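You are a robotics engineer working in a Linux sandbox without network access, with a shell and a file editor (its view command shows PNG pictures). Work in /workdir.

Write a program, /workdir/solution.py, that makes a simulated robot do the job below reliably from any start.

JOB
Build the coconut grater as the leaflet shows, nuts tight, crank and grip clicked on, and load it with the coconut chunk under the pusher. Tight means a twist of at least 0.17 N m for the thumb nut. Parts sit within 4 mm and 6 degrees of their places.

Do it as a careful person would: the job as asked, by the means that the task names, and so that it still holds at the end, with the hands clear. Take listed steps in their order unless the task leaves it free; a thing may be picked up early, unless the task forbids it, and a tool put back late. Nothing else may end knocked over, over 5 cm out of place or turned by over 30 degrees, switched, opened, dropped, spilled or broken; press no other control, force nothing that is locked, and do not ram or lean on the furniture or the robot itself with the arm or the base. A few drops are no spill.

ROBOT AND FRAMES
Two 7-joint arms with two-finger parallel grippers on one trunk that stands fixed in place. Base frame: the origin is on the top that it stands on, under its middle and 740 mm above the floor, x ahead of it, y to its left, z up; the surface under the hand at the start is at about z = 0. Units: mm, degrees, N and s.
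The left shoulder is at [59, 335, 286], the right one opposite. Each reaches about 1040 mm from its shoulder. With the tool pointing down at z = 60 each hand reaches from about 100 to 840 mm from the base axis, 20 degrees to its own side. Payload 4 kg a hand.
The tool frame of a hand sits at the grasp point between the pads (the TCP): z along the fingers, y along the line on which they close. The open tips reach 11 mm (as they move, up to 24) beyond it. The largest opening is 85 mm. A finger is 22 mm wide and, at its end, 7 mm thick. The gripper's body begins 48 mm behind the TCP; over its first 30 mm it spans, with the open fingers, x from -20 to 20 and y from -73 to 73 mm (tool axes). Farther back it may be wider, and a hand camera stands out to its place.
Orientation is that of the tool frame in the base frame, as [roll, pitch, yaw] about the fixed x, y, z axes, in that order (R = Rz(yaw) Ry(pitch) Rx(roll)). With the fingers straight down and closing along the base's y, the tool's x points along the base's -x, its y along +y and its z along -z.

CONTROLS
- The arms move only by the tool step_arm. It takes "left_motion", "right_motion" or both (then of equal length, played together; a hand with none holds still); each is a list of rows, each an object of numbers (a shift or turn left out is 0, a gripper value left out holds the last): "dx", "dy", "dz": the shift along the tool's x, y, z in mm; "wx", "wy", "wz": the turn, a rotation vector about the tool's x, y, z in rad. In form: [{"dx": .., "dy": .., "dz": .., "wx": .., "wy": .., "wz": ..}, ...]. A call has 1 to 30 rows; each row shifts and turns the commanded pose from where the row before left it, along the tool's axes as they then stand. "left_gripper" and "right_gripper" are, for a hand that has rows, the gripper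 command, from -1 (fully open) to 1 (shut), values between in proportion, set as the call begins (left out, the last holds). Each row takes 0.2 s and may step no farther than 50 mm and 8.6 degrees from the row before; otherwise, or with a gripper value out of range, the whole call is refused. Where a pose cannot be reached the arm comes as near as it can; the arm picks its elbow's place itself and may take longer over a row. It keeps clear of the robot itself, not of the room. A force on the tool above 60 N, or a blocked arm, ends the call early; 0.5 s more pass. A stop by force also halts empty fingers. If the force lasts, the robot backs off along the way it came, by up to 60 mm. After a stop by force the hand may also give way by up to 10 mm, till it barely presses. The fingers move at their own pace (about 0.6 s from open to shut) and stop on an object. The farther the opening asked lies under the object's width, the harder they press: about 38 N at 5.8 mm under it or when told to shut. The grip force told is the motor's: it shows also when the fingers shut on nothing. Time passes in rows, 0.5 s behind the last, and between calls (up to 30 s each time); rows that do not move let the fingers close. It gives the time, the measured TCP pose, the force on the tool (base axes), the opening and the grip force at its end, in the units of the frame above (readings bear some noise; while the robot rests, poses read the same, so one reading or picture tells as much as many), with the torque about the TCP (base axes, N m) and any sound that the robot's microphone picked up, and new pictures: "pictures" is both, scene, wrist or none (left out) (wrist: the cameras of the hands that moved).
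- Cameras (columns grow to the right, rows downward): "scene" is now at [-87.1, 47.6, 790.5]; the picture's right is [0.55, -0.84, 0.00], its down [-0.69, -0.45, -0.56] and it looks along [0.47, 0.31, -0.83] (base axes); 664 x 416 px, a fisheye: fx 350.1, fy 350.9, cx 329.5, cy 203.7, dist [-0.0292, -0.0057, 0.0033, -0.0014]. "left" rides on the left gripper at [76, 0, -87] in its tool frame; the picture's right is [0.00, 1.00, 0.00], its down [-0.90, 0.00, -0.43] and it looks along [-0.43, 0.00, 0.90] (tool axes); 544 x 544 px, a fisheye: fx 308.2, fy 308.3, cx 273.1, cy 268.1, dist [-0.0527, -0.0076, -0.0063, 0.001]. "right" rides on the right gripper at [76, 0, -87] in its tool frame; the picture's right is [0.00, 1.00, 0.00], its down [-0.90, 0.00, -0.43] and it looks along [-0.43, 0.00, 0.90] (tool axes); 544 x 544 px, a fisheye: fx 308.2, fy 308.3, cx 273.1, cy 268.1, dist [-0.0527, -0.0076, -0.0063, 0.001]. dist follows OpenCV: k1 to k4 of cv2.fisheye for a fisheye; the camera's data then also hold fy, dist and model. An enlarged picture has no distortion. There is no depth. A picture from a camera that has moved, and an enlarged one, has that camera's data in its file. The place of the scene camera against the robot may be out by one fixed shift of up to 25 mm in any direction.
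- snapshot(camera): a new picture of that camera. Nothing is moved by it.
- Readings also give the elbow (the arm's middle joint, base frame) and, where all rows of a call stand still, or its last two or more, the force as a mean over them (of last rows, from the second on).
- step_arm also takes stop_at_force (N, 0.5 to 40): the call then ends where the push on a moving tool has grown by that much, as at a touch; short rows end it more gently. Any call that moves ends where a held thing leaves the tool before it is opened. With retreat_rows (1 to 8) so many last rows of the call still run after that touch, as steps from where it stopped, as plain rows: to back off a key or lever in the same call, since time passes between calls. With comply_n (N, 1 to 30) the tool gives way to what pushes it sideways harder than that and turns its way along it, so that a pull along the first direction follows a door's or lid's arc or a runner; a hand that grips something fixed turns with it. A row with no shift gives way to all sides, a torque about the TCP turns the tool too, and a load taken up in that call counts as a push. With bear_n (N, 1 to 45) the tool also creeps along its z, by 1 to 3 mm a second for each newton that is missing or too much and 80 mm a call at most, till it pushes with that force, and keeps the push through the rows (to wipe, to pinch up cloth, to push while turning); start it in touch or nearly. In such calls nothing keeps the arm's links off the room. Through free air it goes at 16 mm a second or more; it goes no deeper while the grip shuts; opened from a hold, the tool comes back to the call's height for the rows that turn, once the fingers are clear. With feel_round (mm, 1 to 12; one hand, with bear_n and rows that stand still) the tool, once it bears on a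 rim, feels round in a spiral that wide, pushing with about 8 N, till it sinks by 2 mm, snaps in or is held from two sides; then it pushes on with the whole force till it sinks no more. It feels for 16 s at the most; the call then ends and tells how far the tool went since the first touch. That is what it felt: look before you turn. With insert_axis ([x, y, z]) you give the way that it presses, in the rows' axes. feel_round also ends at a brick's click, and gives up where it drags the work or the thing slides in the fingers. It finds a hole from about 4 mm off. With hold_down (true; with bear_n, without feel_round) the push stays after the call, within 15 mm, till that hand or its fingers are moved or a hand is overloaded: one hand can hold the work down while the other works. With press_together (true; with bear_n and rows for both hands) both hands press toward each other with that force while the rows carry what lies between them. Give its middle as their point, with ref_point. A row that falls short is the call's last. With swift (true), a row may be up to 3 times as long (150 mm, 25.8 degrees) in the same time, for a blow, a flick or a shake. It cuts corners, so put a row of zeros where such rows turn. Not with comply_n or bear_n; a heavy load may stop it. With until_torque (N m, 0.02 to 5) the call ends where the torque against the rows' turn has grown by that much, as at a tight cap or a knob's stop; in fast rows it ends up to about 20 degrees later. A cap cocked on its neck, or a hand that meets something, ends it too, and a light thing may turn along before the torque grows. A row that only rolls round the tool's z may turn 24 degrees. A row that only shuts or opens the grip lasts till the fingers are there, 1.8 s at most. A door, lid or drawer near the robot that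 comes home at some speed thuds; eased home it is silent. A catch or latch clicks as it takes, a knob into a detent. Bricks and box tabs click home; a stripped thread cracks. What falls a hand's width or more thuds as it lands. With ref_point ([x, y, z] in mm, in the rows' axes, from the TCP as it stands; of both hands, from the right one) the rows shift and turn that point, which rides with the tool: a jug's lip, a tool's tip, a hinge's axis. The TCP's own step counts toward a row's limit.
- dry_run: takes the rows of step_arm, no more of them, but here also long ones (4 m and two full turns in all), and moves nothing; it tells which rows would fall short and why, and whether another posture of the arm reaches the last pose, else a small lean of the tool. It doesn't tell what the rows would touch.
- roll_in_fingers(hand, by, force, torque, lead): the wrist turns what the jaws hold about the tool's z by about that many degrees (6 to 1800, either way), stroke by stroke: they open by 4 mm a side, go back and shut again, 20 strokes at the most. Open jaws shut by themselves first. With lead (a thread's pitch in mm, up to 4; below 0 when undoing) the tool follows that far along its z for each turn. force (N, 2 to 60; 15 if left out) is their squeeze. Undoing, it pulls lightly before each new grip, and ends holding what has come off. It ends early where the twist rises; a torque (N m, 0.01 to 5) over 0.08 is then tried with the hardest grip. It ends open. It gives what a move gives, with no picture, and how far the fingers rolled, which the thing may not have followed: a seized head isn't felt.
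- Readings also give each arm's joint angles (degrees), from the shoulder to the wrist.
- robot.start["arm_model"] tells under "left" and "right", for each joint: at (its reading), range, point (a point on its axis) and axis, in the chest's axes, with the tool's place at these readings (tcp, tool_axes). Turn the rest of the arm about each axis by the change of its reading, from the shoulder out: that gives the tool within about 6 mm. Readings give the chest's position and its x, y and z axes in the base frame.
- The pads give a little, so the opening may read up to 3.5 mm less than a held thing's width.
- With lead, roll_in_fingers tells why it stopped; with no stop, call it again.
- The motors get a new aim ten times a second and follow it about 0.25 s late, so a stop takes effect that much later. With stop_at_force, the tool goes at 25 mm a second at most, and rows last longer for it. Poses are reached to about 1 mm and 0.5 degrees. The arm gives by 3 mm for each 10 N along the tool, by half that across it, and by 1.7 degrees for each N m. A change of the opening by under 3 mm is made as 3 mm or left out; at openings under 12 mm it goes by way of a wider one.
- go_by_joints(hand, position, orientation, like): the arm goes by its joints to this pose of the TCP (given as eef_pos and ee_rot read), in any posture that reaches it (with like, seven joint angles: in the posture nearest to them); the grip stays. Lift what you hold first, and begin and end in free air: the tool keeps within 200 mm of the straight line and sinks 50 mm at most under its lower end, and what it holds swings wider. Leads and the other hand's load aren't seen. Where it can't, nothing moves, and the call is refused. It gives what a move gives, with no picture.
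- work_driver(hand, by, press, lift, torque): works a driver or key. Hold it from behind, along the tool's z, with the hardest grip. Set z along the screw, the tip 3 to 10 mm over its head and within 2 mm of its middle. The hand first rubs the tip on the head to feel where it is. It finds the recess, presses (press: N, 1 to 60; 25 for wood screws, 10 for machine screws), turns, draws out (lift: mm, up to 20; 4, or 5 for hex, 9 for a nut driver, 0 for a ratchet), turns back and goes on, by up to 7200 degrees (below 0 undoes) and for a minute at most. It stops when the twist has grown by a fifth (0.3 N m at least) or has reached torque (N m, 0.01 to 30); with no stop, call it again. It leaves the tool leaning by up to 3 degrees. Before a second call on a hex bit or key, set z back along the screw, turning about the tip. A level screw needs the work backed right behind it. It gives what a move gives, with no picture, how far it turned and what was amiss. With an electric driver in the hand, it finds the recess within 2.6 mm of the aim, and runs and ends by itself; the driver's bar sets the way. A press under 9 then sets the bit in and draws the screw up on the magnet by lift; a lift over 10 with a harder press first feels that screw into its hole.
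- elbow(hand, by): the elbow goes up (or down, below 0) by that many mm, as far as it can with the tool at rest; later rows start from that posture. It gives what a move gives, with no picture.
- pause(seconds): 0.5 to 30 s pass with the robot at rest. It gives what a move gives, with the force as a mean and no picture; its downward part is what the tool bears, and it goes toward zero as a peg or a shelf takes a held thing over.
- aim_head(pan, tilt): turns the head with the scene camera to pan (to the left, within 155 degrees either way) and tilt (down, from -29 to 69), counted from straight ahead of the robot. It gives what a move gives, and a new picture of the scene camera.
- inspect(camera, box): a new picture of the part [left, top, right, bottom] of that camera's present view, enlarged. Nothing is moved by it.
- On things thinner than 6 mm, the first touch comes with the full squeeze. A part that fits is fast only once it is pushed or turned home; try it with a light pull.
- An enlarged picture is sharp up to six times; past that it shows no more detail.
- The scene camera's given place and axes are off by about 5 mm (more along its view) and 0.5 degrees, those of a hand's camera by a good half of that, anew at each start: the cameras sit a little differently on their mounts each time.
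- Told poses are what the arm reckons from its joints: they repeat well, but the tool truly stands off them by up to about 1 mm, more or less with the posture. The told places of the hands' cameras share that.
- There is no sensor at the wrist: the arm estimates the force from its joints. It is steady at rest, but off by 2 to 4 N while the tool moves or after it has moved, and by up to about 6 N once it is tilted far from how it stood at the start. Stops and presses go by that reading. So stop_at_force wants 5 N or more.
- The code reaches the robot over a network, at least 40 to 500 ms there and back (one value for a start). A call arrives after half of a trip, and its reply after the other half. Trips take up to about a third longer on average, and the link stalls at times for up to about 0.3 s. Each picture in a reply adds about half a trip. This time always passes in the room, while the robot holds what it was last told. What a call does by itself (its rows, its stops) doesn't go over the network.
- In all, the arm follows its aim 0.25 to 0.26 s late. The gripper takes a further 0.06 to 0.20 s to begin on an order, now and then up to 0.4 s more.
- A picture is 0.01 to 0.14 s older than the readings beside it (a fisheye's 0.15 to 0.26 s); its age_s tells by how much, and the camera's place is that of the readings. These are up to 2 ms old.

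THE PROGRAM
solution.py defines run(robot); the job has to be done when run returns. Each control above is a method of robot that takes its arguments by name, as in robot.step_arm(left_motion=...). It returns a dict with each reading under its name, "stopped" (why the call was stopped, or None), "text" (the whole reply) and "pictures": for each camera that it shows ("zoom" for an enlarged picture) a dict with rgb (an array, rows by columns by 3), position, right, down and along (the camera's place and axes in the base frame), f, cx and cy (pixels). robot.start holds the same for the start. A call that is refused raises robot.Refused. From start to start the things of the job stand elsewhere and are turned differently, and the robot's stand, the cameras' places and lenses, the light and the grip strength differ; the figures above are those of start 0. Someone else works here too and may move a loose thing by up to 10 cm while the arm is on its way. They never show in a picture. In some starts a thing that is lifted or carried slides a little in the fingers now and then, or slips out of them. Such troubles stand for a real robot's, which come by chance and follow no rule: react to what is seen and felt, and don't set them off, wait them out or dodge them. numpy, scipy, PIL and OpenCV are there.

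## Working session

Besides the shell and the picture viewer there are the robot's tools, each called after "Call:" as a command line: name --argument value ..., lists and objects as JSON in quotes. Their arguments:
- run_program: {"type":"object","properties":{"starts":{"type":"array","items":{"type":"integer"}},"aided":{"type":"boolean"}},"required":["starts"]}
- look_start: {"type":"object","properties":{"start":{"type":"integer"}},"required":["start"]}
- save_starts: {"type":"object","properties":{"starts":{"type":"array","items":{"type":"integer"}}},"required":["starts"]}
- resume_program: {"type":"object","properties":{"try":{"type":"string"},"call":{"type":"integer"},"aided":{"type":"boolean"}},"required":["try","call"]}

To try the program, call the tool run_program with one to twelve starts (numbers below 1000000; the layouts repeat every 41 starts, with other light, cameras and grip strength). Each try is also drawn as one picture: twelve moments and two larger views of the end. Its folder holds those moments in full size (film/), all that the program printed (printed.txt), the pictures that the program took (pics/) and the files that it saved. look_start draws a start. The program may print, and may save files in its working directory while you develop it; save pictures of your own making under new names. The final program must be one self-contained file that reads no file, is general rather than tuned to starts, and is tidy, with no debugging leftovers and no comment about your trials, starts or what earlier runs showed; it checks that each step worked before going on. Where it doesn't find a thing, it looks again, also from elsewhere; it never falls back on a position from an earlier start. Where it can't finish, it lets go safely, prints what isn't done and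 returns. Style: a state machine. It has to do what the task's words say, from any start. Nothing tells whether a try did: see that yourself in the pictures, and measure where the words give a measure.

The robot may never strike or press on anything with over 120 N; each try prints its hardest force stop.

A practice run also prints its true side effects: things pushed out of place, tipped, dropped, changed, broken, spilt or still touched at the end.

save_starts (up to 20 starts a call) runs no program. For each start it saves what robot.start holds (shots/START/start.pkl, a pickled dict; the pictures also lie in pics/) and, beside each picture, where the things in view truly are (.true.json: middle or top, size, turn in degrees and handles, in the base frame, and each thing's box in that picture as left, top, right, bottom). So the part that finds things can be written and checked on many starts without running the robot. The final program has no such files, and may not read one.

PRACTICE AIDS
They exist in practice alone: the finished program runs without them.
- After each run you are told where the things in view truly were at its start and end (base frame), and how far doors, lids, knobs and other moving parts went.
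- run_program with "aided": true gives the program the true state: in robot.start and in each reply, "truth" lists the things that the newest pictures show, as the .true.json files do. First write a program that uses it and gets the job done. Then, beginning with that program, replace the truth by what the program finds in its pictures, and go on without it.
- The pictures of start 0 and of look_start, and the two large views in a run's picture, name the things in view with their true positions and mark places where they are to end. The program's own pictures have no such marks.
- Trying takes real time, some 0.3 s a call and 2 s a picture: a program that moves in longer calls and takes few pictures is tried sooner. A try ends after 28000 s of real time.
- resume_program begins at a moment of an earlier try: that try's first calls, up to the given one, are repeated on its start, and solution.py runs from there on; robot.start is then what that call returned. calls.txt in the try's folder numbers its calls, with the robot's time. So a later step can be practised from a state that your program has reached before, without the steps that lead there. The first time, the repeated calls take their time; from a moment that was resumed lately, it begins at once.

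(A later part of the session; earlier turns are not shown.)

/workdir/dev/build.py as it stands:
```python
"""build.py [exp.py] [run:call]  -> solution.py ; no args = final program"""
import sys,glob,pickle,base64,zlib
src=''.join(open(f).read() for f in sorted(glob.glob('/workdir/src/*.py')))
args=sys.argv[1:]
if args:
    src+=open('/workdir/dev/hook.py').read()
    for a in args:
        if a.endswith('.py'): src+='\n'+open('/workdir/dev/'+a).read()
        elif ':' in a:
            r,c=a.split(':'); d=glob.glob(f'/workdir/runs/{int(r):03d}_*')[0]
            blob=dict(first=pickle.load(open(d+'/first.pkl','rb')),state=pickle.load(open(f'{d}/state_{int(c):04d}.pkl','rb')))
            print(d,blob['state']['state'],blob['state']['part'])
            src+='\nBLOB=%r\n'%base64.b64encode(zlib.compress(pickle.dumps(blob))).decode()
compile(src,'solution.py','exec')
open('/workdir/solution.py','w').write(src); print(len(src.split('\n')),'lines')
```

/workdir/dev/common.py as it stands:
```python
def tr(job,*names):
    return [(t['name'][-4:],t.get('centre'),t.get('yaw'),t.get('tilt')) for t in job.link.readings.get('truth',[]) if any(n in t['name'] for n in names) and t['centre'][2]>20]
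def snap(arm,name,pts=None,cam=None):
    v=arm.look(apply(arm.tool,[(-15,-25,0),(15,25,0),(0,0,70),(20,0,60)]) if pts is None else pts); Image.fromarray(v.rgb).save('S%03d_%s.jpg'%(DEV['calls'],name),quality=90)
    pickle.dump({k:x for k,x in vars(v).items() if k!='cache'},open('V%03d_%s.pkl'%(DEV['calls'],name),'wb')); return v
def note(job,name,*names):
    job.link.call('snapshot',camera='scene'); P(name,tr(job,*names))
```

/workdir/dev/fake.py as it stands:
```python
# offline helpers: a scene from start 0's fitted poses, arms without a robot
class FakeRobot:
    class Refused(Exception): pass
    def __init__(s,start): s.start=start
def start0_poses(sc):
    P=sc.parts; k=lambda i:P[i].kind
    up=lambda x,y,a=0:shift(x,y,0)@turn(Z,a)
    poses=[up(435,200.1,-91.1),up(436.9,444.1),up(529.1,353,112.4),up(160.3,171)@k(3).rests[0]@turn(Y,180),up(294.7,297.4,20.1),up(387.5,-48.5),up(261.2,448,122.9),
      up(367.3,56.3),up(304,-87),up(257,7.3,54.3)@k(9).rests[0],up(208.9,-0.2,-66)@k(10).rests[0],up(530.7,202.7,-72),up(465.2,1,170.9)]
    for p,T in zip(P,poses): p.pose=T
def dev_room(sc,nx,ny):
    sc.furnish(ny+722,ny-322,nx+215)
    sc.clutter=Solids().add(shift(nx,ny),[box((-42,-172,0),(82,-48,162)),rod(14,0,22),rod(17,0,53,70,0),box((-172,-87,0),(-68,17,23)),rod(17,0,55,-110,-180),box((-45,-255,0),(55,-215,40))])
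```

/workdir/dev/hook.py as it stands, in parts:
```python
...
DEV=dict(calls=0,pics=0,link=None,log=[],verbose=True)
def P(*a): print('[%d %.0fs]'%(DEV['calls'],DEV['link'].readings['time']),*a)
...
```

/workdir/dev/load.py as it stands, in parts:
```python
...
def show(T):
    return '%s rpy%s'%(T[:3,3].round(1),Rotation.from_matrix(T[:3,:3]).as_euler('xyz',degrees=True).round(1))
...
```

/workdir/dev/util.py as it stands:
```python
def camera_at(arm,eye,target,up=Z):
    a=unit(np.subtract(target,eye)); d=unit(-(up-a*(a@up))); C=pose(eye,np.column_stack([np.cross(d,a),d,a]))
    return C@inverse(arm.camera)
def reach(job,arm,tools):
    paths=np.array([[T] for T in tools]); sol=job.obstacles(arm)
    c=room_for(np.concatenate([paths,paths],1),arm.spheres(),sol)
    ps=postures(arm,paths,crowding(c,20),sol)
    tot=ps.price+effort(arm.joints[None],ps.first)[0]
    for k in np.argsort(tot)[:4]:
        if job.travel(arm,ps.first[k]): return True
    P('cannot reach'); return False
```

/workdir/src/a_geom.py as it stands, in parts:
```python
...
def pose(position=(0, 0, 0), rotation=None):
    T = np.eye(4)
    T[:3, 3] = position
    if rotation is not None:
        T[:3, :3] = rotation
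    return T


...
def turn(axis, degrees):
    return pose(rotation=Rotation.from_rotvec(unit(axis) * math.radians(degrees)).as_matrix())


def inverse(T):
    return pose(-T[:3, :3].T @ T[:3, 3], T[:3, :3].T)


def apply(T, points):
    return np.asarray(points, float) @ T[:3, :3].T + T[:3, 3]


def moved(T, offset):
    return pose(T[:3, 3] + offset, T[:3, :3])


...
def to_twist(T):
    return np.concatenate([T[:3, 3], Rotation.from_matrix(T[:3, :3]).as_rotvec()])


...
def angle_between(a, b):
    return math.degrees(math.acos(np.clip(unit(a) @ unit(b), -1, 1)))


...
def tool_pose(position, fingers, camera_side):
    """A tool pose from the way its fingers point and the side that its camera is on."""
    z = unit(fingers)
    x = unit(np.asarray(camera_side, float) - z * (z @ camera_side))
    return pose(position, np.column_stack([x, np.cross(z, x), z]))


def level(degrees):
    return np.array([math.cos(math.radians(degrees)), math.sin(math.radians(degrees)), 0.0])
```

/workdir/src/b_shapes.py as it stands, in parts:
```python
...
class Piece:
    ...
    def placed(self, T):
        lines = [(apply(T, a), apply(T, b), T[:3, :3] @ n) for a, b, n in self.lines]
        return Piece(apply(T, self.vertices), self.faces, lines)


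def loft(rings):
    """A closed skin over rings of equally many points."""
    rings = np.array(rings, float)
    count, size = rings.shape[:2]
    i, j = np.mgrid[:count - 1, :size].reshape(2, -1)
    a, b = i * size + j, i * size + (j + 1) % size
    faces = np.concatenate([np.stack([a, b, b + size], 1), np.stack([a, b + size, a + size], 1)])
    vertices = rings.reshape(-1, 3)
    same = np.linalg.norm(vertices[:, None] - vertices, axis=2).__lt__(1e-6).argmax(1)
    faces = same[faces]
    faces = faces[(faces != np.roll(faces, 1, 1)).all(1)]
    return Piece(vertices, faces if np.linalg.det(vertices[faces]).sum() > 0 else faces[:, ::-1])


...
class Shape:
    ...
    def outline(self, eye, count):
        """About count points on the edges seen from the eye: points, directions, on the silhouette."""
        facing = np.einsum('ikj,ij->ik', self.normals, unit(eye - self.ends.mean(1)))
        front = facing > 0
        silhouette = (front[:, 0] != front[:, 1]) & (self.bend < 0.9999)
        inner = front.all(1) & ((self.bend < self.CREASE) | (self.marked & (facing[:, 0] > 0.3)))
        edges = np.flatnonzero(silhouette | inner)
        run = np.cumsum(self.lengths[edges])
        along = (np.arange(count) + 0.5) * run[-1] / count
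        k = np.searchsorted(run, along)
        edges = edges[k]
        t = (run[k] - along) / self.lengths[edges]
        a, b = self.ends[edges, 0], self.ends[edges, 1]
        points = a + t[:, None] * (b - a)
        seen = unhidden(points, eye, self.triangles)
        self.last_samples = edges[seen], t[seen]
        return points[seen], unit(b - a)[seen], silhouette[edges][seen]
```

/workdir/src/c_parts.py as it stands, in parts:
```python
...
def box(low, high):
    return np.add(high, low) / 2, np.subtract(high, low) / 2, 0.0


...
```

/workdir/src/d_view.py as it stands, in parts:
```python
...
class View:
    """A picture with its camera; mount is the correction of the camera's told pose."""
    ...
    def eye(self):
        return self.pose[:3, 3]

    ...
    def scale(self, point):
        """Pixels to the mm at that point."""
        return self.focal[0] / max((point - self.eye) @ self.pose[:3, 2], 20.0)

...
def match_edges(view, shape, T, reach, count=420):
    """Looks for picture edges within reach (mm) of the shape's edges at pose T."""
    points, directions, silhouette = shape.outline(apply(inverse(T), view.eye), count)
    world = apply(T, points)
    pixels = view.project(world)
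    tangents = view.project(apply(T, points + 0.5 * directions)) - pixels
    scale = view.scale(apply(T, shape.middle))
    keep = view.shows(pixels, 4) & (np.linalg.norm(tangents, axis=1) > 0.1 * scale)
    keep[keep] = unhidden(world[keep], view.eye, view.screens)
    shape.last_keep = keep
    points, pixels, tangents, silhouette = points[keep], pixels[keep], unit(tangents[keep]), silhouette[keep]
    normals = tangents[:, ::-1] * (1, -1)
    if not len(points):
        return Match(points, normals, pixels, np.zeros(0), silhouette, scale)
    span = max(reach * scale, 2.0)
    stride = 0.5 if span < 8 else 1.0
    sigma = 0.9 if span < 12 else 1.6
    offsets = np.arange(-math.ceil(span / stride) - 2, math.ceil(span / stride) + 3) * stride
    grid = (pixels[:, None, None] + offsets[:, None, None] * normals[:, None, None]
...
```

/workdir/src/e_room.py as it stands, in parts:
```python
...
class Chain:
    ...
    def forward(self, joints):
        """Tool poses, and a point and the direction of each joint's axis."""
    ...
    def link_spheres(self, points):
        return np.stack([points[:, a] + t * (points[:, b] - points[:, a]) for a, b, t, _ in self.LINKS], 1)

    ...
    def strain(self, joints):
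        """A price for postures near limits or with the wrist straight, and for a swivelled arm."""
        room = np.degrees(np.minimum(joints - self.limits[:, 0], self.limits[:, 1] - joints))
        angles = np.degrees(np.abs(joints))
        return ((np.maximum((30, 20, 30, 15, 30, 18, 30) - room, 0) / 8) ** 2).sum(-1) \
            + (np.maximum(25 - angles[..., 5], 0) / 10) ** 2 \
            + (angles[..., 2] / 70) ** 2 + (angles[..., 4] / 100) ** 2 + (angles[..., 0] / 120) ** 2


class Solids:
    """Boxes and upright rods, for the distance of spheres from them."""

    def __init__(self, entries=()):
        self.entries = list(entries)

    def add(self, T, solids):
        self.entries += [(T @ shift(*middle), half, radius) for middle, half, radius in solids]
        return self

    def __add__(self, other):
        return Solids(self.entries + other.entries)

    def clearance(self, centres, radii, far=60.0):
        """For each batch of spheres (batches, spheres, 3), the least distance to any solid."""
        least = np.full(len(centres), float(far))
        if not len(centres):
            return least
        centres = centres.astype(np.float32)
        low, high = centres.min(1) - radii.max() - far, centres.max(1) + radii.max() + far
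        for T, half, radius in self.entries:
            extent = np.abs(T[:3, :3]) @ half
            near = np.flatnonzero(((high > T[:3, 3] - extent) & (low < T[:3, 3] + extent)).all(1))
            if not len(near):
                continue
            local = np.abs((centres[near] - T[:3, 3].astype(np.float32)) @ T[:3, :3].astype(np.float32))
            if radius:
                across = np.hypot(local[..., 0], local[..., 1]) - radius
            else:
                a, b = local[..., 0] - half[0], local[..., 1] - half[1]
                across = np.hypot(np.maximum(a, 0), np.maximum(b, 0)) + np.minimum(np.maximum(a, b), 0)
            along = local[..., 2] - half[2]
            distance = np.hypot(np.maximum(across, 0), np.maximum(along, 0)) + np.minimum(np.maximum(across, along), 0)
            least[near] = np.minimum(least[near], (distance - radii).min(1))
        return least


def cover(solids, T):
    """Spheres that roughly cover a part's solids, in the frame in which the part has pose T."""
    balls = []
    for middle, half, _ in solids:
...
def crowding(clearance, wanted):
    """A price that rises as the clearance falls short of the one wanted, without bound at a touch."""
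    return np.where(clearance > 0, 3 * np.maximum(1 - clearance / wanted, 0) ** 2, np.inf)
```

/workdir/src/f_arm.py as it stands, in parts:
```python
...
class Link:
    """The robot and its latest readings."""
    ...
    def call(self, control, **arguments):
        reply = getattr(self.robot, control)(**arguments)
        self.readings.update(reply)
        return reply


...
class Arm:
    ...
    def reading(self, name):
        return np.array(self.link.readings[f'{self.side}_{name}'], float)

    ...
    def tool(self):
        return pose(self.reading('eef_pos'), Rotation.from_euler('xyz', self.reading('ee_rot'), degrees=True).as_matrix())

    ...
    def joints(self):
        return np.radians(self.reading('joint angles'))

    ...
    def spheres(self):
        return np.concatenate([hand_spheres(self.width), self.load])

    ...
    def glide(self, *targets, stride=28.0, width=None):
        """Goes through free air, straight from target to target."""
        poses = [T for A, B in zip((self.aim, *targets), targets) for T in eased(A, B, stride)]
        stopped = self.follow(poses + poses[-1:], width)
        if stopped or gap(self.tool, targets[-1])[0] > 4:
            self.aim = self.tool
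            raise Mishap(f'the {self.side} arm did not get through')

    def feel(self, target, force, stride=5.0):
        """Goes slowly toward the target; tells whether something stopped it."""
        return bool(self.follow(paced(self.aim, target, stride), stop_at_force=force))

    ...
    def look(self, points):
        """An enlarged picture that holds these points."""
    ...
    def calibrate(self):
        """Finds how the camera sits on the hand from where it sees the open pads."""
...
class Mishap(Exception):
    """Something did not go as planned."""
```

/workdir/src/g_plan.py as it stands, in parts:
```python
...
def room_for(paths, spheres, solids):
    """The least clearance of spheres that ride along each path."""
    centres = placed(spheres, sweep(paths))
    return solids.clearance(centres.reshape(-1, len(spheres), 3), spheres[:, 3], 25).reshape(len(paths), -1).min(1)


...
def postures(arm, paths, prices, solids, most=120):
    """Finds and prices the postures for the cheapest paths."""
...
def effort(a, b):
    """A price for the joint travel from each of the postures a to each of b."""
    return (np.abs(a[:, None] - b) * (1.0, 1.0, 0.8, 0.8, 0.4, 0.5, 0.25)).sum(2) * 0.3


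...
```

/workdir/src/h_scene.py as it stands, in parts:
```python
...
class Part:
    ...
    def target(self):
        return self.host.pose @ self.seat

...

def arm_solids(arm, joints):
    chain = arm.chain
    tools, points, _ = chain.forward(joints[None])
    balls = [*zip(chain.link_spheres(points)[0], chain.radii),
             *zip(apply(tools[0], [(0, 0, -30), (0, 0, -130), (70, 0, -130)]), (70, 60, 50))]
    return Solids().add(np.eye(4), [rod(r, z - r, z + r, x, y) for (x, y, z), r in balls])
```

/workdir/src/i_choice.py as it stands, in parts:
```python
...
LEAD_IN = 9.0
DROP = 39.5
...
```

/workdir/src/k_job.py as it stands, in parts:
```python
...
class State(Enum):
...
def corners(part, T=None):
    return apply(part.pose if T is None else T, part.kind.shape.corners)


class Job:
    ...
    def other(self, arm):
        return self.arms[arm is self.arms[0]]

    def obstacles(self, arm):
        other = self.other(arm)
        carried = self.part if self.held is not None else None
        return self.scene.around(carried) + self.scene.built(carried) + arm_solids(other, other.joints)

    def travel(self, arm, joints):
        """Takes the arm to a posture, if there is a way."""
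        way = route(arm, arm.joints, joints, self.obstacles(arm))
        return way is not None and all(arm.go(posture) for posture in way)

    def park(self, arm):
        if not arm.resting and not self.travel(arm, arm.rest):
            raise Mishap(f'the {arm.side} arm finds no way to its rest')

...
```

Call:
resume_program --try "runs/030_start0" --call 391 --aided true

```text
start 0: the program ran to its end; ended at 816 s after 50 calls; force stops 0; side effects: none; picture: runs/035_start0/film.png
truly, at the start (base frame, mm): green grater base middle [435.0, 199.0, 23.0], turned -91.0 degrees; white catch bowl middle [437.0, 444.0, 21.0], turned -155.0 degrees; square post middle [529.0, 353.0, 51.0], turned 112.0 degrees; lock pin middle [160.0, 156.0, 9.0], turned 180.0 degrees; drum cradle middle [295.0, 297.0, 35.0], turned 20.0 degrees; grater drum middle [388.0, -48.0, 46.0], turned 17.0 degrees; feed hood middle [261.0, 448.0, 39.0], turned 123.0 degrees; coconut chunk middle [531.0, 202.0, 12.0], turned -72.0 degrees; wooden pusher middle [465.0, 2.0, 35.0], turned 171.0 degrees; thumb nut middle [304.0, -87.0, 12.0], turned -47.0 degrees; thumb nut middle [367.0, 57.0, 12.0], turned -145.0 degrees; grater crank middle [289.0, 26.0, 11.0], turned 54.0 degrees; crank grip middle [188.0, -9.0, 11.0], turned 24.0 degrees; brass top nut middle [380.0, -170.0, 11.0], turned -90.0 degrees; rusty cone middle [450.0, -170.0, 26.0], turned -90.0 degrees; scrap tin middle [260.0, -205.0, 11.0], turned -90.0 degrees
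truly, at the end (base frame, mm): green grater base middle [435.0, 200.0, 23.0], turned -91.0 degrees; white catch bowl middle [436.0, 234.0, 37.0], turned -6.0 degrees; square post middle [434.0, 160.0, 67.0], turned 89.0 degrees; lock pin middle [424.0, 160.0, 32.0], turned -92.0 degrees; drum cradle middle [434.0, 160.0, 136.0], turned -92.0 degrees; grater drum middle [433.0, 146.0, 151.0], turned -2.0 degrees; feed hood middle [434.0, 160.0, 190.0], turned -91.0 degrees; coconut chunk middle [531.0, 202.0, 12.0], turned -72.0 degrees; wooden pusher middle [465.0, 2.0, 35.0], turned 171.0 degrees; thumb nut middle [378.0, 162.0, 171.0], turned 157.0 degrees; grater crank middle [432.0, 99.0, 117.0], turned 75.0 degrees; crank grip middle [432.0, 84.0, 81.0], turned -93.0 degrees; rusty cone middle [450.0, -170.0, 26.0], turned -90.0 degrees; coconut grater leaflet middle [673.0, 203.0, 133.0], turned -90.0 degrees; brass top nut middle [380.0, -170.0, 11.0], turned -90.0 degrees; scrap tin middle [260.0, -205.0, 11.0], turned -90.0 degrees
0.9  4.9] [433.  164.3 222.3] [('base', [435.0, 200.0, 23.0], -91.0, 0), ('adle', [433.0, 160.0, 136.0], -91.0, 0), ('rank', [431.0, 98.0, 117.0], 175.0, 90), ('grip', [430.0, 54.0, 148.0], -12.0, 91)]
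[418 796s] press depth -28.8 [ 1.1 -0.9  0.5] [-2.1  1.7 11.3] [433.3 164.2 222.2] [('base', [435.0, 200.0, 23.0], -91.0, 0), ('adle', [434.0, 159.0, 136.0], -91.0, 0), ('rank', [431.0, 98.0, 117.0], 175.0, 90), ('grip', [430.0, 54.0, 148.0], -13.0, 91)]
[420 797s] press depth -28.8 [ 1.1 -0.9  0.5] [-2.2  1.1 15.5] [433.3 164.5 222.2] [('base', [435.0, 200.0, 23.0], -91.0, 0), ('adle', [434.0, 160.0, 136.0], -92.0, 0), ('rank', [431.0, 98.0, 117.0], 177.0, 90), ('grip', [430.0, 54.0, 148.0], -13.0, 91)]
[423 799s] before depth -32.1 [ 0.3 -0.6 -0.1] [-2.2  1.1 15.5] [433.3 164.5 222.1] [('base', [435.0, 200.0, 23.0], -91.0, 0), ('adle', [434.0, 160.0, 136.0], -92.0, 0), ('rank', [431.0, 98.0, 117.0], 177.0, 90), ('grip', [428.0, 51.0, 81.0], -12.0, 91)]
[426 802s] felt depth 0.2 [ 0.5 -4.4  0.6] [-2.2  1.6 15.7] [433.4 164.7 222.1] [('base', [435.0, 200.0, 23.0], -91.0, 0), ('adle', [434.0, 160.0, 136.0], -92.0, 0), ('rank', [431.0, 100.0, 117.0], 140.0, 91), ('grip', [430.0, 83.0, 81.0], -7.0, 90)]
[429 803s] 1 depth 1.4 [ 1.  -6.5  1.5] [-2.3  2.  15.7] [433.2 165.  222.3] [('base', [435.0, 200.0, 23.0], -91.0, 0), ('adle', [434.0, 160.0, 136.0], -92.0, 0), ('rank', [431.0, 100.0, 116.0], 135.0, 92), ('grip', [430.0, 85.0, 81.0], -4.0, 90)]
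[430 805s]   step right 3 {} pos [431.0, 92.1, 97.5] F [0.9, -7.4, 1.1] w 20.0 37.4 ['heard: snap']
[431 805s] 2 depth 4.0 [ 0.9 -7.4  1.1] [-2.4  2.2 15.5] [433.3 165.1 222.2] [('base', [435.0, 200.0, 23.0], -91.0, 0), ('adle', [434.0, 160.0, 136.0], -92.0, 0), ('rank', [432.0, 102.0, 116.0], 137.0, 91), ('grip', [430.0, 87.0, 81.0], -27.0, 91)]
[434 807s] relaxed depth 0.5 [ 1.3  1.7 -0.8] [-2.5  0.9 15.5] [433.1 164.5 222.2] [('base', [435.0, 200.0, 23.0], -91.0, 0), ('adle', [434.0, 160.0, 136.0], -92.0, 0), ('rank', [431.0, 99.0, 117.0], 154.0, 91), ('grip', [429.0, 84.0, 81.0], -25.0, 91)]
[440 815s] free depth -26.8 [ 0.7  0.9 -0.2] [-2.6 -1.9 -0.4] [433.4 216.3 313.5] [('base', [435.0, 200.0, 23.0], -91.0, 0), ('adle', [434.0, 160.0, 136.0], -92.0, 0), ('rank', [432.0, 99.0, 117.0], 75.0, 91), ('grip', [432.0, 84.0, 81.0], -93.0, 91)]
[440 815s] VERIFY crank grip
[441 815s]   locate grip 0.83 d[3.3 0.2 0.7] r[-0. -0.  0.] #5
[441 815s] CHOOSE crank grip
[441 815s] APPROACH coconut chunk
[441 815s] end; cpu 2 s
```

```bash
cd /workdir
cat > dev/e17.py <<'EOF'
class DevJob(Job):
    def resumed(self,st):
        DEV['verbose']=False
        if self.part is self.scene.parts[11]:
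            h=self.scene.parts[6]; h.pose=self.scene.parts[0].pose@self.scene.parts[2].seat@self.scene.parts[4].seat@h.seat
    def insert(self):
        part,arm=self.part,self.arm
        if arm.width<10: raise Mishap('empty')
        home=part.target@self.plan.turned@inverse(self.held); way=part.inward
        arm.glide(moved(home,-way*(part.travel+LEAD_IN))); snap(arm,'before')
        if part.fastening=='drops': P(arm.feel(moved(home,-way*DROP),8,3.5))
        else: P(arm.feel(moved(home,way*2),8,3.5))
        P('depth %.1f'%((arm.tool[:3,3]-home[:3,3])@way),arm.width); snap(arm,'in')
        return State.RELEASE
    def verify(self):
        st=super().verify(); snap(self.arm,'after',corners(self.part.host)); P(tr(self,'chunk','pusher','hood')); note(self,'x','chunk','pusher','hood'); return st
EOF
python3 dev/build.py fake.py util.py common.py e17.py 35:441
```

```text
/workdir/runs/035_start0 APPROACH 11
1551 lines
```

Call:
resume_program --try "runs/035_start0" --call 441 --aided true

```text
start 0: the program ran to its end; ended at 816 s after 0 calls; force stops 0; side effects: none; picture: runs/036_start0/film.png
truly, at the start (base frame, mm): green grater base middle [435.0, 199.0, 23.0], turned -91.0 degrees; white catch bowl middle [437.0, 444.0, 21.0], turned -155.0 degrees; square post middle [529.0, 353.0, 51.0], turned 112.0 degrees; lock pin middle [160.0, 156.0, 9.0], turned 180.0 degrees; drum cradle middle [295.0, 297.0, 35.0], turned 20.0 degrees; grater drum middle [388.0, -48.0, 46.0], turned 17.0 degrees; feed hood middle [261.0, 448.0, 39.0], turned 123.0 degrees; coconut chunk middle [531.0, 202.0, 12.0], turned -72.0 degrees; wooden pusher middle [465.0, 2.0, 35.0], turned 171.0 degrees; thumb nut middle [304.0, -87.0, 12.0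], turned -47.0 degrees; thumb nut middle [367.0, 57.0, 12.0], turned -145.0 degrees; grater crank middle [289.0, 26.0, 11.0], turned 54.0 degrees; crank grip middle [188.0, -9.0, 11.0], turned 24.0 degrees; brass top nut middle [380.0, -170.0, 11.0], turned -90.0 degrees; rusty cone middle [450.0, -170.0, 26.0], turned -90.0 degrees; scrap tin middle [260.0, -205.0, 11.0], turned -90.0 degrees
truly, at the end (base frame, mm): green grater base middle [435.0, 200.0, 23.0], turned -91.0 degrees; white catch bowl middle [436.0, 234.0, 37.0], turned -6.0 degrees; square post middle [434.0, 160.0, 67.0], turned 89.0 degrees; lock pin middle [424.0, 160.0, 32.0], turned -92.0 degrees; drum cradle middle [434.0, 160.0, 136.0], turned -92.0 degrees; grater drum middle [433.0, 146.0, 151.0], turned -2.0 degrees; feed hood middle [434.0, 160.0, 190.0], turned -91.0 degrees; coconut chunk middle [531.0, 202.0, 12.0], turned -72.0 degrees; wooden pusher middle [465.0, 2.0, 35.0], turned 171.0 degrees; thumb nut middle [378.0, 162.0, 171.0], turned 157.0 degrees; grater crank middle [432.0, 99.0, 117.0], turned 75.0 degrees; crank grip middle [432.0, 84.0, 81.0], turned -93.0 degrees; rusty cone middle [450.0, -170.0, 26.0], turned -90.0 degrees; coconut grater leaflet middle [673.0, 203.0, 133.0], turned -90.0 degrees; brass top nut middle [380.0, -170.0, 11.0], turned -90.0 degrees; scrap tin middle [260.0, -205.0, 11.0], turned -90.0 degrees
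[441 816s] APPROACH coconut chunk
Traceback (most recent call last):
  File "solution.py", line 1494, in run
    job.run(st)
    ~~~~~~~^^^^
  File "solution.py", line 1290, in run
    state = getattr(self, state.name.lower())()
  File "solution.py", line 1473, in g
    return f(self)
  File "solution.py", line 1332, in approach
    raise Mishap(f'no way to reach the {part.kind.label}')
<run_path>.Mishap: no way to reach the coconut chunk

[441 816s] end; cpu 0 s
```

```bash
cd /workdir
cat runs/026_start7/printed.txt | cut -c1-200 | head -30; cat > dev/t14.py <<'EOF'
exec(open('/workdir/dev/load.py').read()); exec(open('/workdir/dev/fake.py').read())
for s in range(29):
    link=Link(FakeRobot(pickle.load(open(f'shots/{s}/start.pkl','rb')))); arms=[Arm(link,'left'),Arm(link,'right')]
    print(s,*[f"{a.tool[:3,3].round()} {np.degrees(a.joints).round()} el {a.reading('elbow').round()}" for a in arms])
for a in arms:
    T,p,_=a.chain.forward(a.rest[None]); print(show(T[0]),p[0].round(),np.degrees(a.chain.limits).round().T,a.chain.signs)
EOF
python3 dev/t14.py
```

```text
[0 0s] SURVEY 
[   0.   10.   30.   99.   -5.   72. -149.] -> [  0. -25.   0. 100.   0.  60.   0.] OK
[ -0. -25.  -0. 100.   0.  60.  -0.] -> [  0. -55.   0. 100.   0.  60.   0.] (array([ 79., -39., -23.,  99.,  67., 110., -66.]), False)
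[ 79. -39. -23.  99.  67. 110. -66.] -> [  0. -25.   0. 100.   0.  60.   0.] (array([ 79., -39., -23.,  99.,  67., 110., -66.]), True)
[ 79. -39. -23.  99.  67. 110. -66.] -> [  0.   0.   0. 100.   0.  70.   0.] OK
[  5.  -0.   6. 100.  -0.  70.   0.] -> [  0. -25.   0. 100.   0.  60.   0.] OK
[ -0. -25.  -0. 100.   0.  60.  -0.] -> [  0. -55.   0. 100.   0.  60.   0.] (array([ 78., -38., -23.,  99.,  66., 109., -67.]), True)
[ 78. -38. -23.  99.  66. 109. -67.] -> [  0. -25.   0. 100.   0.  60.   0.] OK
[  0. -25.   0. 100.   0.  60.   0.] -> [  0. -45.   0. 100.   0.  60.   0.] (array([ 81., -39.,  -7., 100.,  62., 102., -61.]), True)
[ 81. -39.  -7. 100.  62. 102. -61.] -> [  0. -25.   0. 100.   0.  60.   0.] OK
[  0. -25.   0. 100.   0.  60.  -0.] -> [  0. -40.   0. 100.   0.  60.   0.] OK
[  0. -40.  -0. 100.   0.  60.  -0.] -> [  0. -25.   0. 100.   0.  60.   0.] OK
[  0. -25.  -0. 100.   0.  60.  -0.] -> [  0. -35.   0. 100.   0.  60.   0.] OK
[  0. -35.  -0. 100.   0.  60.  -0.] -> [  0. -25.   0. 100.   0.  60.   0.] OK
[  0. -25.   0. 100.   0.  60.  -0.] -> [  0. -50.   0. 125.   0.  60.   0.] OK
[  0. -50.  -0. 125.   0.  60.  -0.] -> [  0. -25.   0. 100.   0.  60.   0.] OK
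[  0. -25.   0. 100.   0.  60.  -0.] -> [  0. -55.   0. 135.   0.  40.   0.] OK
[ -0. -55.  -0. 135.   0.  40.  -0.] -> [  0. -25.   0. 100.   0.  60.   0.] OK
[  0. -25.  -0. 100.   0.  60.  -0.] -> [  0. -55.   0. 100.   0. 100.   0.] OK
[  0. -55.  -0. 100.   0. 100.  -0.] -> [  0. -25.   0. 100.   0.  60.   0.] OK
[  0. -25.  -0. 100.   0.  60.  -0.] -> [-12. -52.   0.  98. -35.  58.   0.] (array([ 70., -39., -20.,  98.,  62.,  81., -83.]), False)
[ 70. -39. -20.  98.  62.  81. -83.] -> [  0. -25.   0. 100.   0.  60.   0.] OK
[  0. -25.   0. 100.  -0.  60.   0.] -> [  0. -55.   0. 100.   0.  60.  90.] (array([-85., -40.,  23., 101., -68., 114., 158.]), False)
[-85. -40.  23. 101. -68. 114. 158.] -> [  0. -25.   0. 100.   0.  60.   0.] OK
[ -0. -25.   0. 100.  -0.  60.   1.] -> [  0. -25.   0.  70.   0.  60.   0.] OK
[ -0. -25.  -0.  69.  -0.  61.   0.] -> [  0. -25.   0. 100.   0.  60.   0.] OK
[ -0. -25.  -0. 100.  -0.  60.   0.] -> [  0. -25.   0.  50.   0.  80.   0.] OK
[ -0. -25.  -0.  50.  -0.  80.   0.] -> [  0. -25.   0. 100.   0.  60.   0.] OK
[ -0. -25.  -0. 100.  -0.  60.   0.] -> [  0. -20.   0.  80.   0.  80.   0.] OK
[0 95s] end; cpu 0 s
0 [367. 458. 350.] [  -7.    3.   17.   96.   -1.   82. -156.] el [ 81. 338. 706.] [376.  24. 244.] [ 49.  25.   1.  86.  -0.  69. 132.] el [ 183. -198.  666.]
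1 [406. 216. 337.] [ -1.   8. -22.  92.   3.  80. 158.] el [120. 337. 702.] [369. -73. 324.] [ 29.  14. -13.  88.   3.  79. 137.] el [ 147. -287.  695.]
2 [305. 344. 302.] [-112.  -41.  -55.  113.  -33.   93. -116.] el [159.  66. 598.] [375.  29. 336.] [ 49.  23.   2.  72.  -1.  85. 132.] el [ 171. -209.  673.]
3 [356. 410. 351.] [ -14.   -1.    2.   99.    0.   82. -165.] el [ 55. 334. 707.] [374.  45. 331.] [ 50.  25.  -0.  70.   0.  85. 130.] el [ 177. -199.  668.]
4 [349. 417. 351.] [ -16.   -1.    1.  100.    0.   82. -163.] el [ 49. 332. 706.] [376. -14. 306.] [ 44.  19.  -2.  83.   1.  78. 134.] el [ 165. -237.  683.]
5 [364. 465. 351.] [  -0.    2.   25.   96.   -1.   82. -154.] el [ 81. 336. 706.] [374.  47. 277.] [ 50.  26.   1.  78.  -0.  76. 130.] el [ 182. -190.  664.]
6 [465. 420. 350.] [  23.   17.   50.   84.  -13.   85. -154.] el [182. 287. 686.] [376.  -5. 304.] [ 43.  20.  -4.  82.   1.  78. 133.] el [ 171. -234.  680.]
7 [398. 483. 295.] [   0.   10.   30.   99.   -5.   72. -149.] el [137. 336. 699.] [374.  35. 317.] [ 49.  24.  -0.  74.   0.  82. 131.] el [ 176. -205.  671.]
8 [427. 336. 293.] [  58.   22.   82.  100.  -22.   77. -152.] el [154. 197. 674.] [373. -50. 329.] [ 33.  16. -12.  84.   3.  80. 135.] el [ 158. -273.  691.]
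9 [413. 353. 254.] [  57.   24.   83.  108.  -25.   71. -146.] el [165. 191. 669.] [370. -73. 333.] [ 27.  14. -17.  87.   4.  80. 136.] el [ 149. -291.  695.]
10 [431. 505. 351.] [  -3.   14.   30.   84.   -7.   84. -147.] el [164. 342. 693.] [373.  52. 246.] [ 50.  28.  -1.  81.   0.  71. 129.] el [ 190. -183.  658.]
11 [395. 431. 322.] [   7.    6.   27.   98.   -3.   77. -160.] el [106. 331. 704.] [373.  51. 263.] [ 50.  27.   0.  79.  -0.  74. 130.] el [ 185. -186.  661.]
12 [482. 401. 243.] [  27.   25.   53.   96.  -22.   70. -149.] el [228. 253. 664.] [376.  13. 246.] [ 47.  24.  -0.  87.   0.  69. 133.] el [ 182. -207.  669.]
13 [453. 470. 295.] [  25.   24.   65.   92.  -22.   79. -137.] el [225. 264. 668.] [376.   8. 349.] [ 47.  21.   1.  73.  -0.  86. 133.] el [ 165. -224.  679.]
14 [345. 420. 258.] [-132.  -37.  -74.  113.  -36.   81. -111.] el [227. 133. 618.] [376.  20. 324.] [ 49.  22.   1.  75.  -1.  82. 133.] el [ 170. -213.  675.]
15 [276. 368. 328.] [ -94.  -27.  -50.  112.  -20.   86. -131.] el [ 65. 136. 659.] [376.  -1. 323.] [ 45.  20.  -1.  78.   0.  81. 134.] el [ 167. -230.  681.]
16 [383. 496. 351.] [   0.    7.   32.   92.   -4.   82. -148.] el [116. 336. 703.] [375.  30. 266.] [ 49.  25.   0.  82.   0.  73. 131.] el [ 181. -200.  667.]
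17 [264. 376. 276.] [ -98.  -28.  -52.  121.  -22.   78. -126.] el [ 81. 131. 656.] [374.  42. 284.] [ 50.  26.   1.  78.  -0.  77. 131.] el [ 180. -194.  666.]
18 [393. 462. 334.] [  29.    9.   60.   96.   -8.   80. -148.] el [128. 303. 700.] [377.  -1. 273.] [ 45.  22.  -2.  85.   1.  73. 133.] el [ 176. -223.  676.]
19 [421. 343. 290.] [  24.    9.   31.  101.   -5.   71. -172.] el [126. 307. 701.] [374. -38. 345.] [ 42.  16.  -1.  80.   0.  84. 137.] el [ 151. -256.  690.]
20 [310. 339. 242.] [  89.   22.  117.  124.  -21.   68. -142.] el [ 77. 166. 673.] [375. -27. 301.] [ 40.  18.  -6.  85.   2.  76. 135.] el [ 166. -249.  685.]
21 [404. 221. 307.] [ -2.   9. -23.  97.   4.  74. 158.] el [125. 338. 702.] [ 438. -143.  342.] [ -2.  19. -40.  81.  12.  84. 142.] el [ 195. -341.  684.]
22 [419. 466. 342.] [  -3.   10.   22.   89.   -4.   81. -155.] el [136. 340. 700.] [376.   1. 310.] [ 46.  21.  -0.  80.   0.  79. 134.] el [ 168. -226.  679.]
23 [433. 472. 273.] [   5.   16.   34.   97.   -9.   70. -149.] el [176. 326. 690.] [373.  49. 294.] [ 50.  26.   0.  75.  -0.  79. 130.] el [ 181. -192.  664.]
24 [283. 362. 267.] [-102.  -30.  -58.  121.  -26.   77. -126.] el [ 97. 120. 649.] [374.  38. 297.] [ 49.  25.  -0.  77.   0.  79. 130.] el [ 179. -201.  668.]
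25 [370. 557. 352.] [ -18.   10.   22.   88.   -4.   83. -139.] el [128. 359. 700.] [373.  50. 271.] [ 52.  26.   2.  78.  -1.  75. 130.] el [ 181. -186.  662.]
26 [399. 228. 293.] [ -4.   9. -23. 100.   4.  71. 160.] el [121. 340. 702.] [ 432. -157.  342.] [ -5.  18. -41.  83.  12.  83. 144.] el [ 185. -347.  687.]
27 [366. 483. 351.] [  -7.    4.   22.   95.   -2.   82. -151.] el [ 90. 339. 705.] [375.  28. 296.] [ 49.  24.   0.  78.  -0.  78. 132.] el [ 176. -206.  671.]
28 [480. 256. 324.] [-24.  24. -52.  83.  18.  82. 153.] el [206. 405. 674.] [ 443. -123.  245.] [  2.  25. -38.  92.  16.  68. 136.] el [ 235. -329.  669.]
[379.4 328.6 627.9] rpy[180. -35.  -0.] [[ 60. 330. 158.]
 [ 60. 335. 286.]
 [  5. 342. 489.]
 [-49. 335. 692.]
 [117. 329. 818.]
 [202. 329. 881.]
 [298. 329. 744.]] [[-175. -126. -175.    2. -175. -117. -175.]
 [ 175.  126.  175.  145.  175.  117.  175.]] [-1.  1.  1.  1.  1.  1.  1.]
[ 379.5 -328.6  627.9] rpy[180. -35.   0.] [[  60. -330.  158.]
 [  60. -336.  286.]
 [   5. -342.  489.]
 [ -49. -335.  692.]
 [ 117. -329.  818.]
 [ 202. -329.  881.]
 [ 298. -329.  744.]] [[-175. -126. -175.    2. -175. -117. -175.]
 [ 175.  126.  175.  145.  175.  117.  175.]] [ 1.  1. -1.  1. -1.  1. -1.]
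```

```bash
cd /workdir && cp -r src src_v1 && python3 - <<'EOF'
import re
def sub(fn,a,b):
    s=open(fn).read(); assert a in s,(fn,a); open(fn,'w').write(s.replace(a,b,1))
sub('src/b_shapes.py',"np.linalg.norm(vertices[:, None] - vertices, axis=2).__lt__(1e-6).argmax(1)","(np.linalg.norm(vertices[:, None] - vertices, axis=2) < 1e-6).argmax(1)")
sub('src/b_shapes.py',"        self.last_samples = edges[seen], t[seen]\n","")
sub('src/d_view.py',"    shape.last_keep = keep\n","")
sub('src/e_room.py','''    """Boxes and upright rods, for the distance of spheres from them."""

    def __init__(self, entries=()):
        self.entries = list(entries)
''','''    """Boxes, rods and balls, for the distance of spheres from them."""

    def __init__(self, entries=(), balls=()):
        self.entries, self.balls = list(entries), list(balls)
''')
sub('src/e_room.py',"Solids(self.entries + other.entries)","Solids(self.entries + other.entries, self.balls + other.balls)")
sub('src/e_room.py','''            least[near] = np.minimum(least[near], (distance - radii).min(1))
        return least
''','''            least[near] = np.minimum(least[near], (distance - radii).min(1))
        for ball in self.balls:
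            near = np.flatnonzero(((high > ball[:3] - ball[3]) & (low < ball[:3] + ball[3])).all(1))
            distance = np.linalg.norm(centres[near] - ball[:3].astype(np.float32), axis=2) - ball[3]
            least[near] = np.minimum(least[near], (distance - radii).min(1))
        return least
''')
s=open('src/h_scene.py').read()
s=s[:s.index('def arm_solids')]+'''def arm_solids(arm, *all_joints):
    """The room that an arm takes up in these postures."""
    chain = arm.chain
    hand = np.array([(0, 0, -5, 36), (0, 34, -62, 40), (0, -34, -62, 40), (0, 0, -115, 52), (0, 0, -160, 52),
                     (85, 0, -104, 32), (64, 0, -158, 52)], float)
    tools, points, _ = chain.forward(np.array(all_joints))
    centres = np.concatenate([chain.link_spheres(points), placed(hand, tools)], 1)
    radii = np.concatenate([chain.radii, hand[:, 3]])
    return Solids(balls=[np.append(centre, radius) for posture in centres for centre, radius in zip(posture, radii)])


'''
open('src/h_scene.py','w').write(s)
sub('src/e_room.py',"            + (angles[..., 2] / 70) ** 2","            + (np.maximum(-np.degrees(joints[..., 1]) * self.signs[1] - 20, 0) / 8) ** 2 \\\n            + (angles[..., 2] / 70) ** 2")
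EOF
cat > dev/e20.py <<'EOF'
def vantages(arm, target, distance, slant):
    ways = [Z] + [apply(turn(level(a), tilt), Z) for tilt in (14, 28, 42) for a in range(0, 360, 45)]
    tools = [tool_pose(target + distance * way, -way, level(roll)) @ turn(X, -19) @ inverse(arm.camera) for way in ways for roll in range(0, 360, 45)]
    return np.array(tools), np.repeat([(angle_between(way, slant) / 20) ** 2 for way in ways], 8)
def dump(name,v): pickle.dump({k:x for k,x in vars(v).items() if k!='cache'},open(name+'.pkl','wb'))
class DevJob(Job):
    def survey(self):
        DEV['verbose']=False; DEV['quiet']=True
        truth={}
        def grab():
            for t in self.link.readings.get('truth',[]): truth[t['name'],tuple(t['centre'])]=t
        grab()
        nx,ny=next(t['centre'][:2] for t in truth.values() if t['name']=='brass top nut')
        dev_room(self.scene,nx,ny); self.scene.clutter.add(np.eye(4),[box((0,-300,0),(700,700,110))])
        for a in self.arms: self.park(a)
        for a in self.arms:
            P(a.calibrate(),to_twist(a.mount)[:3])
            dump('W_rest_'+a.side,View(self.link.call('snapshot',camera=a.side)['pictures'][a.side],a.mount)); grab()
        dump('W_scene',View(self.link.call('aim_head',pan=0,tilt=62)['pictures']['scene'])); grab()
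        left,right,front=ny+717,ny-320,nx+215
        ys=np.linspace(left-130,right+130,4); xs=(30+(front-30)*0.25,30+(front-30)*0.75)
        for k,(x,y) in enumerate([(xs[(i+j)%2],y) for j,y in enumerate(ys) for i in (0,1)]):
            arm=self.arms[int(y<0)]; self.park(self.other(arm)); target=np.array([x,y,20.])
            tools,prices=vantages(arm,target,470,Z); sol=self.obstacles(arm)
            paths=np.stack([tools,tools],1)
            prices=prices+crowding(room_for(paths,arm.spheres(),sol),25)
            ps=postures(arm,paths[:,:1],prices,sol,200); tot=ps.price+effort(arm.joints[None],ps.first)[0]
            for i in np.argsort(tot)[:4]:
                if self.travel(arm,ps.first[i]): break
            else: P('cannot'); continue
            v=arm.look(target+np.array([(a*170,b*170,0) for a in(1,-1) for b in (1,-1)])); dump('Z%d'%k,v); grab()
            P(k,'%.1f'%tot[i],v.eye.round(),target,np.degrees(arm.joints).round(),'%.2f'%v.scale(target))
            if k%2==0: dump('W%d'%k,View(self.link.call('snapshot',camera=arm.side)['pictures'][arm.side],arm.mount))
        pickle.dump(list(truth.values()),open('truth.pkl','wb'))
        return State.DONE
EOF
python3 dev/build.py fake.py e20.py
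```

```text
1554 lines
```

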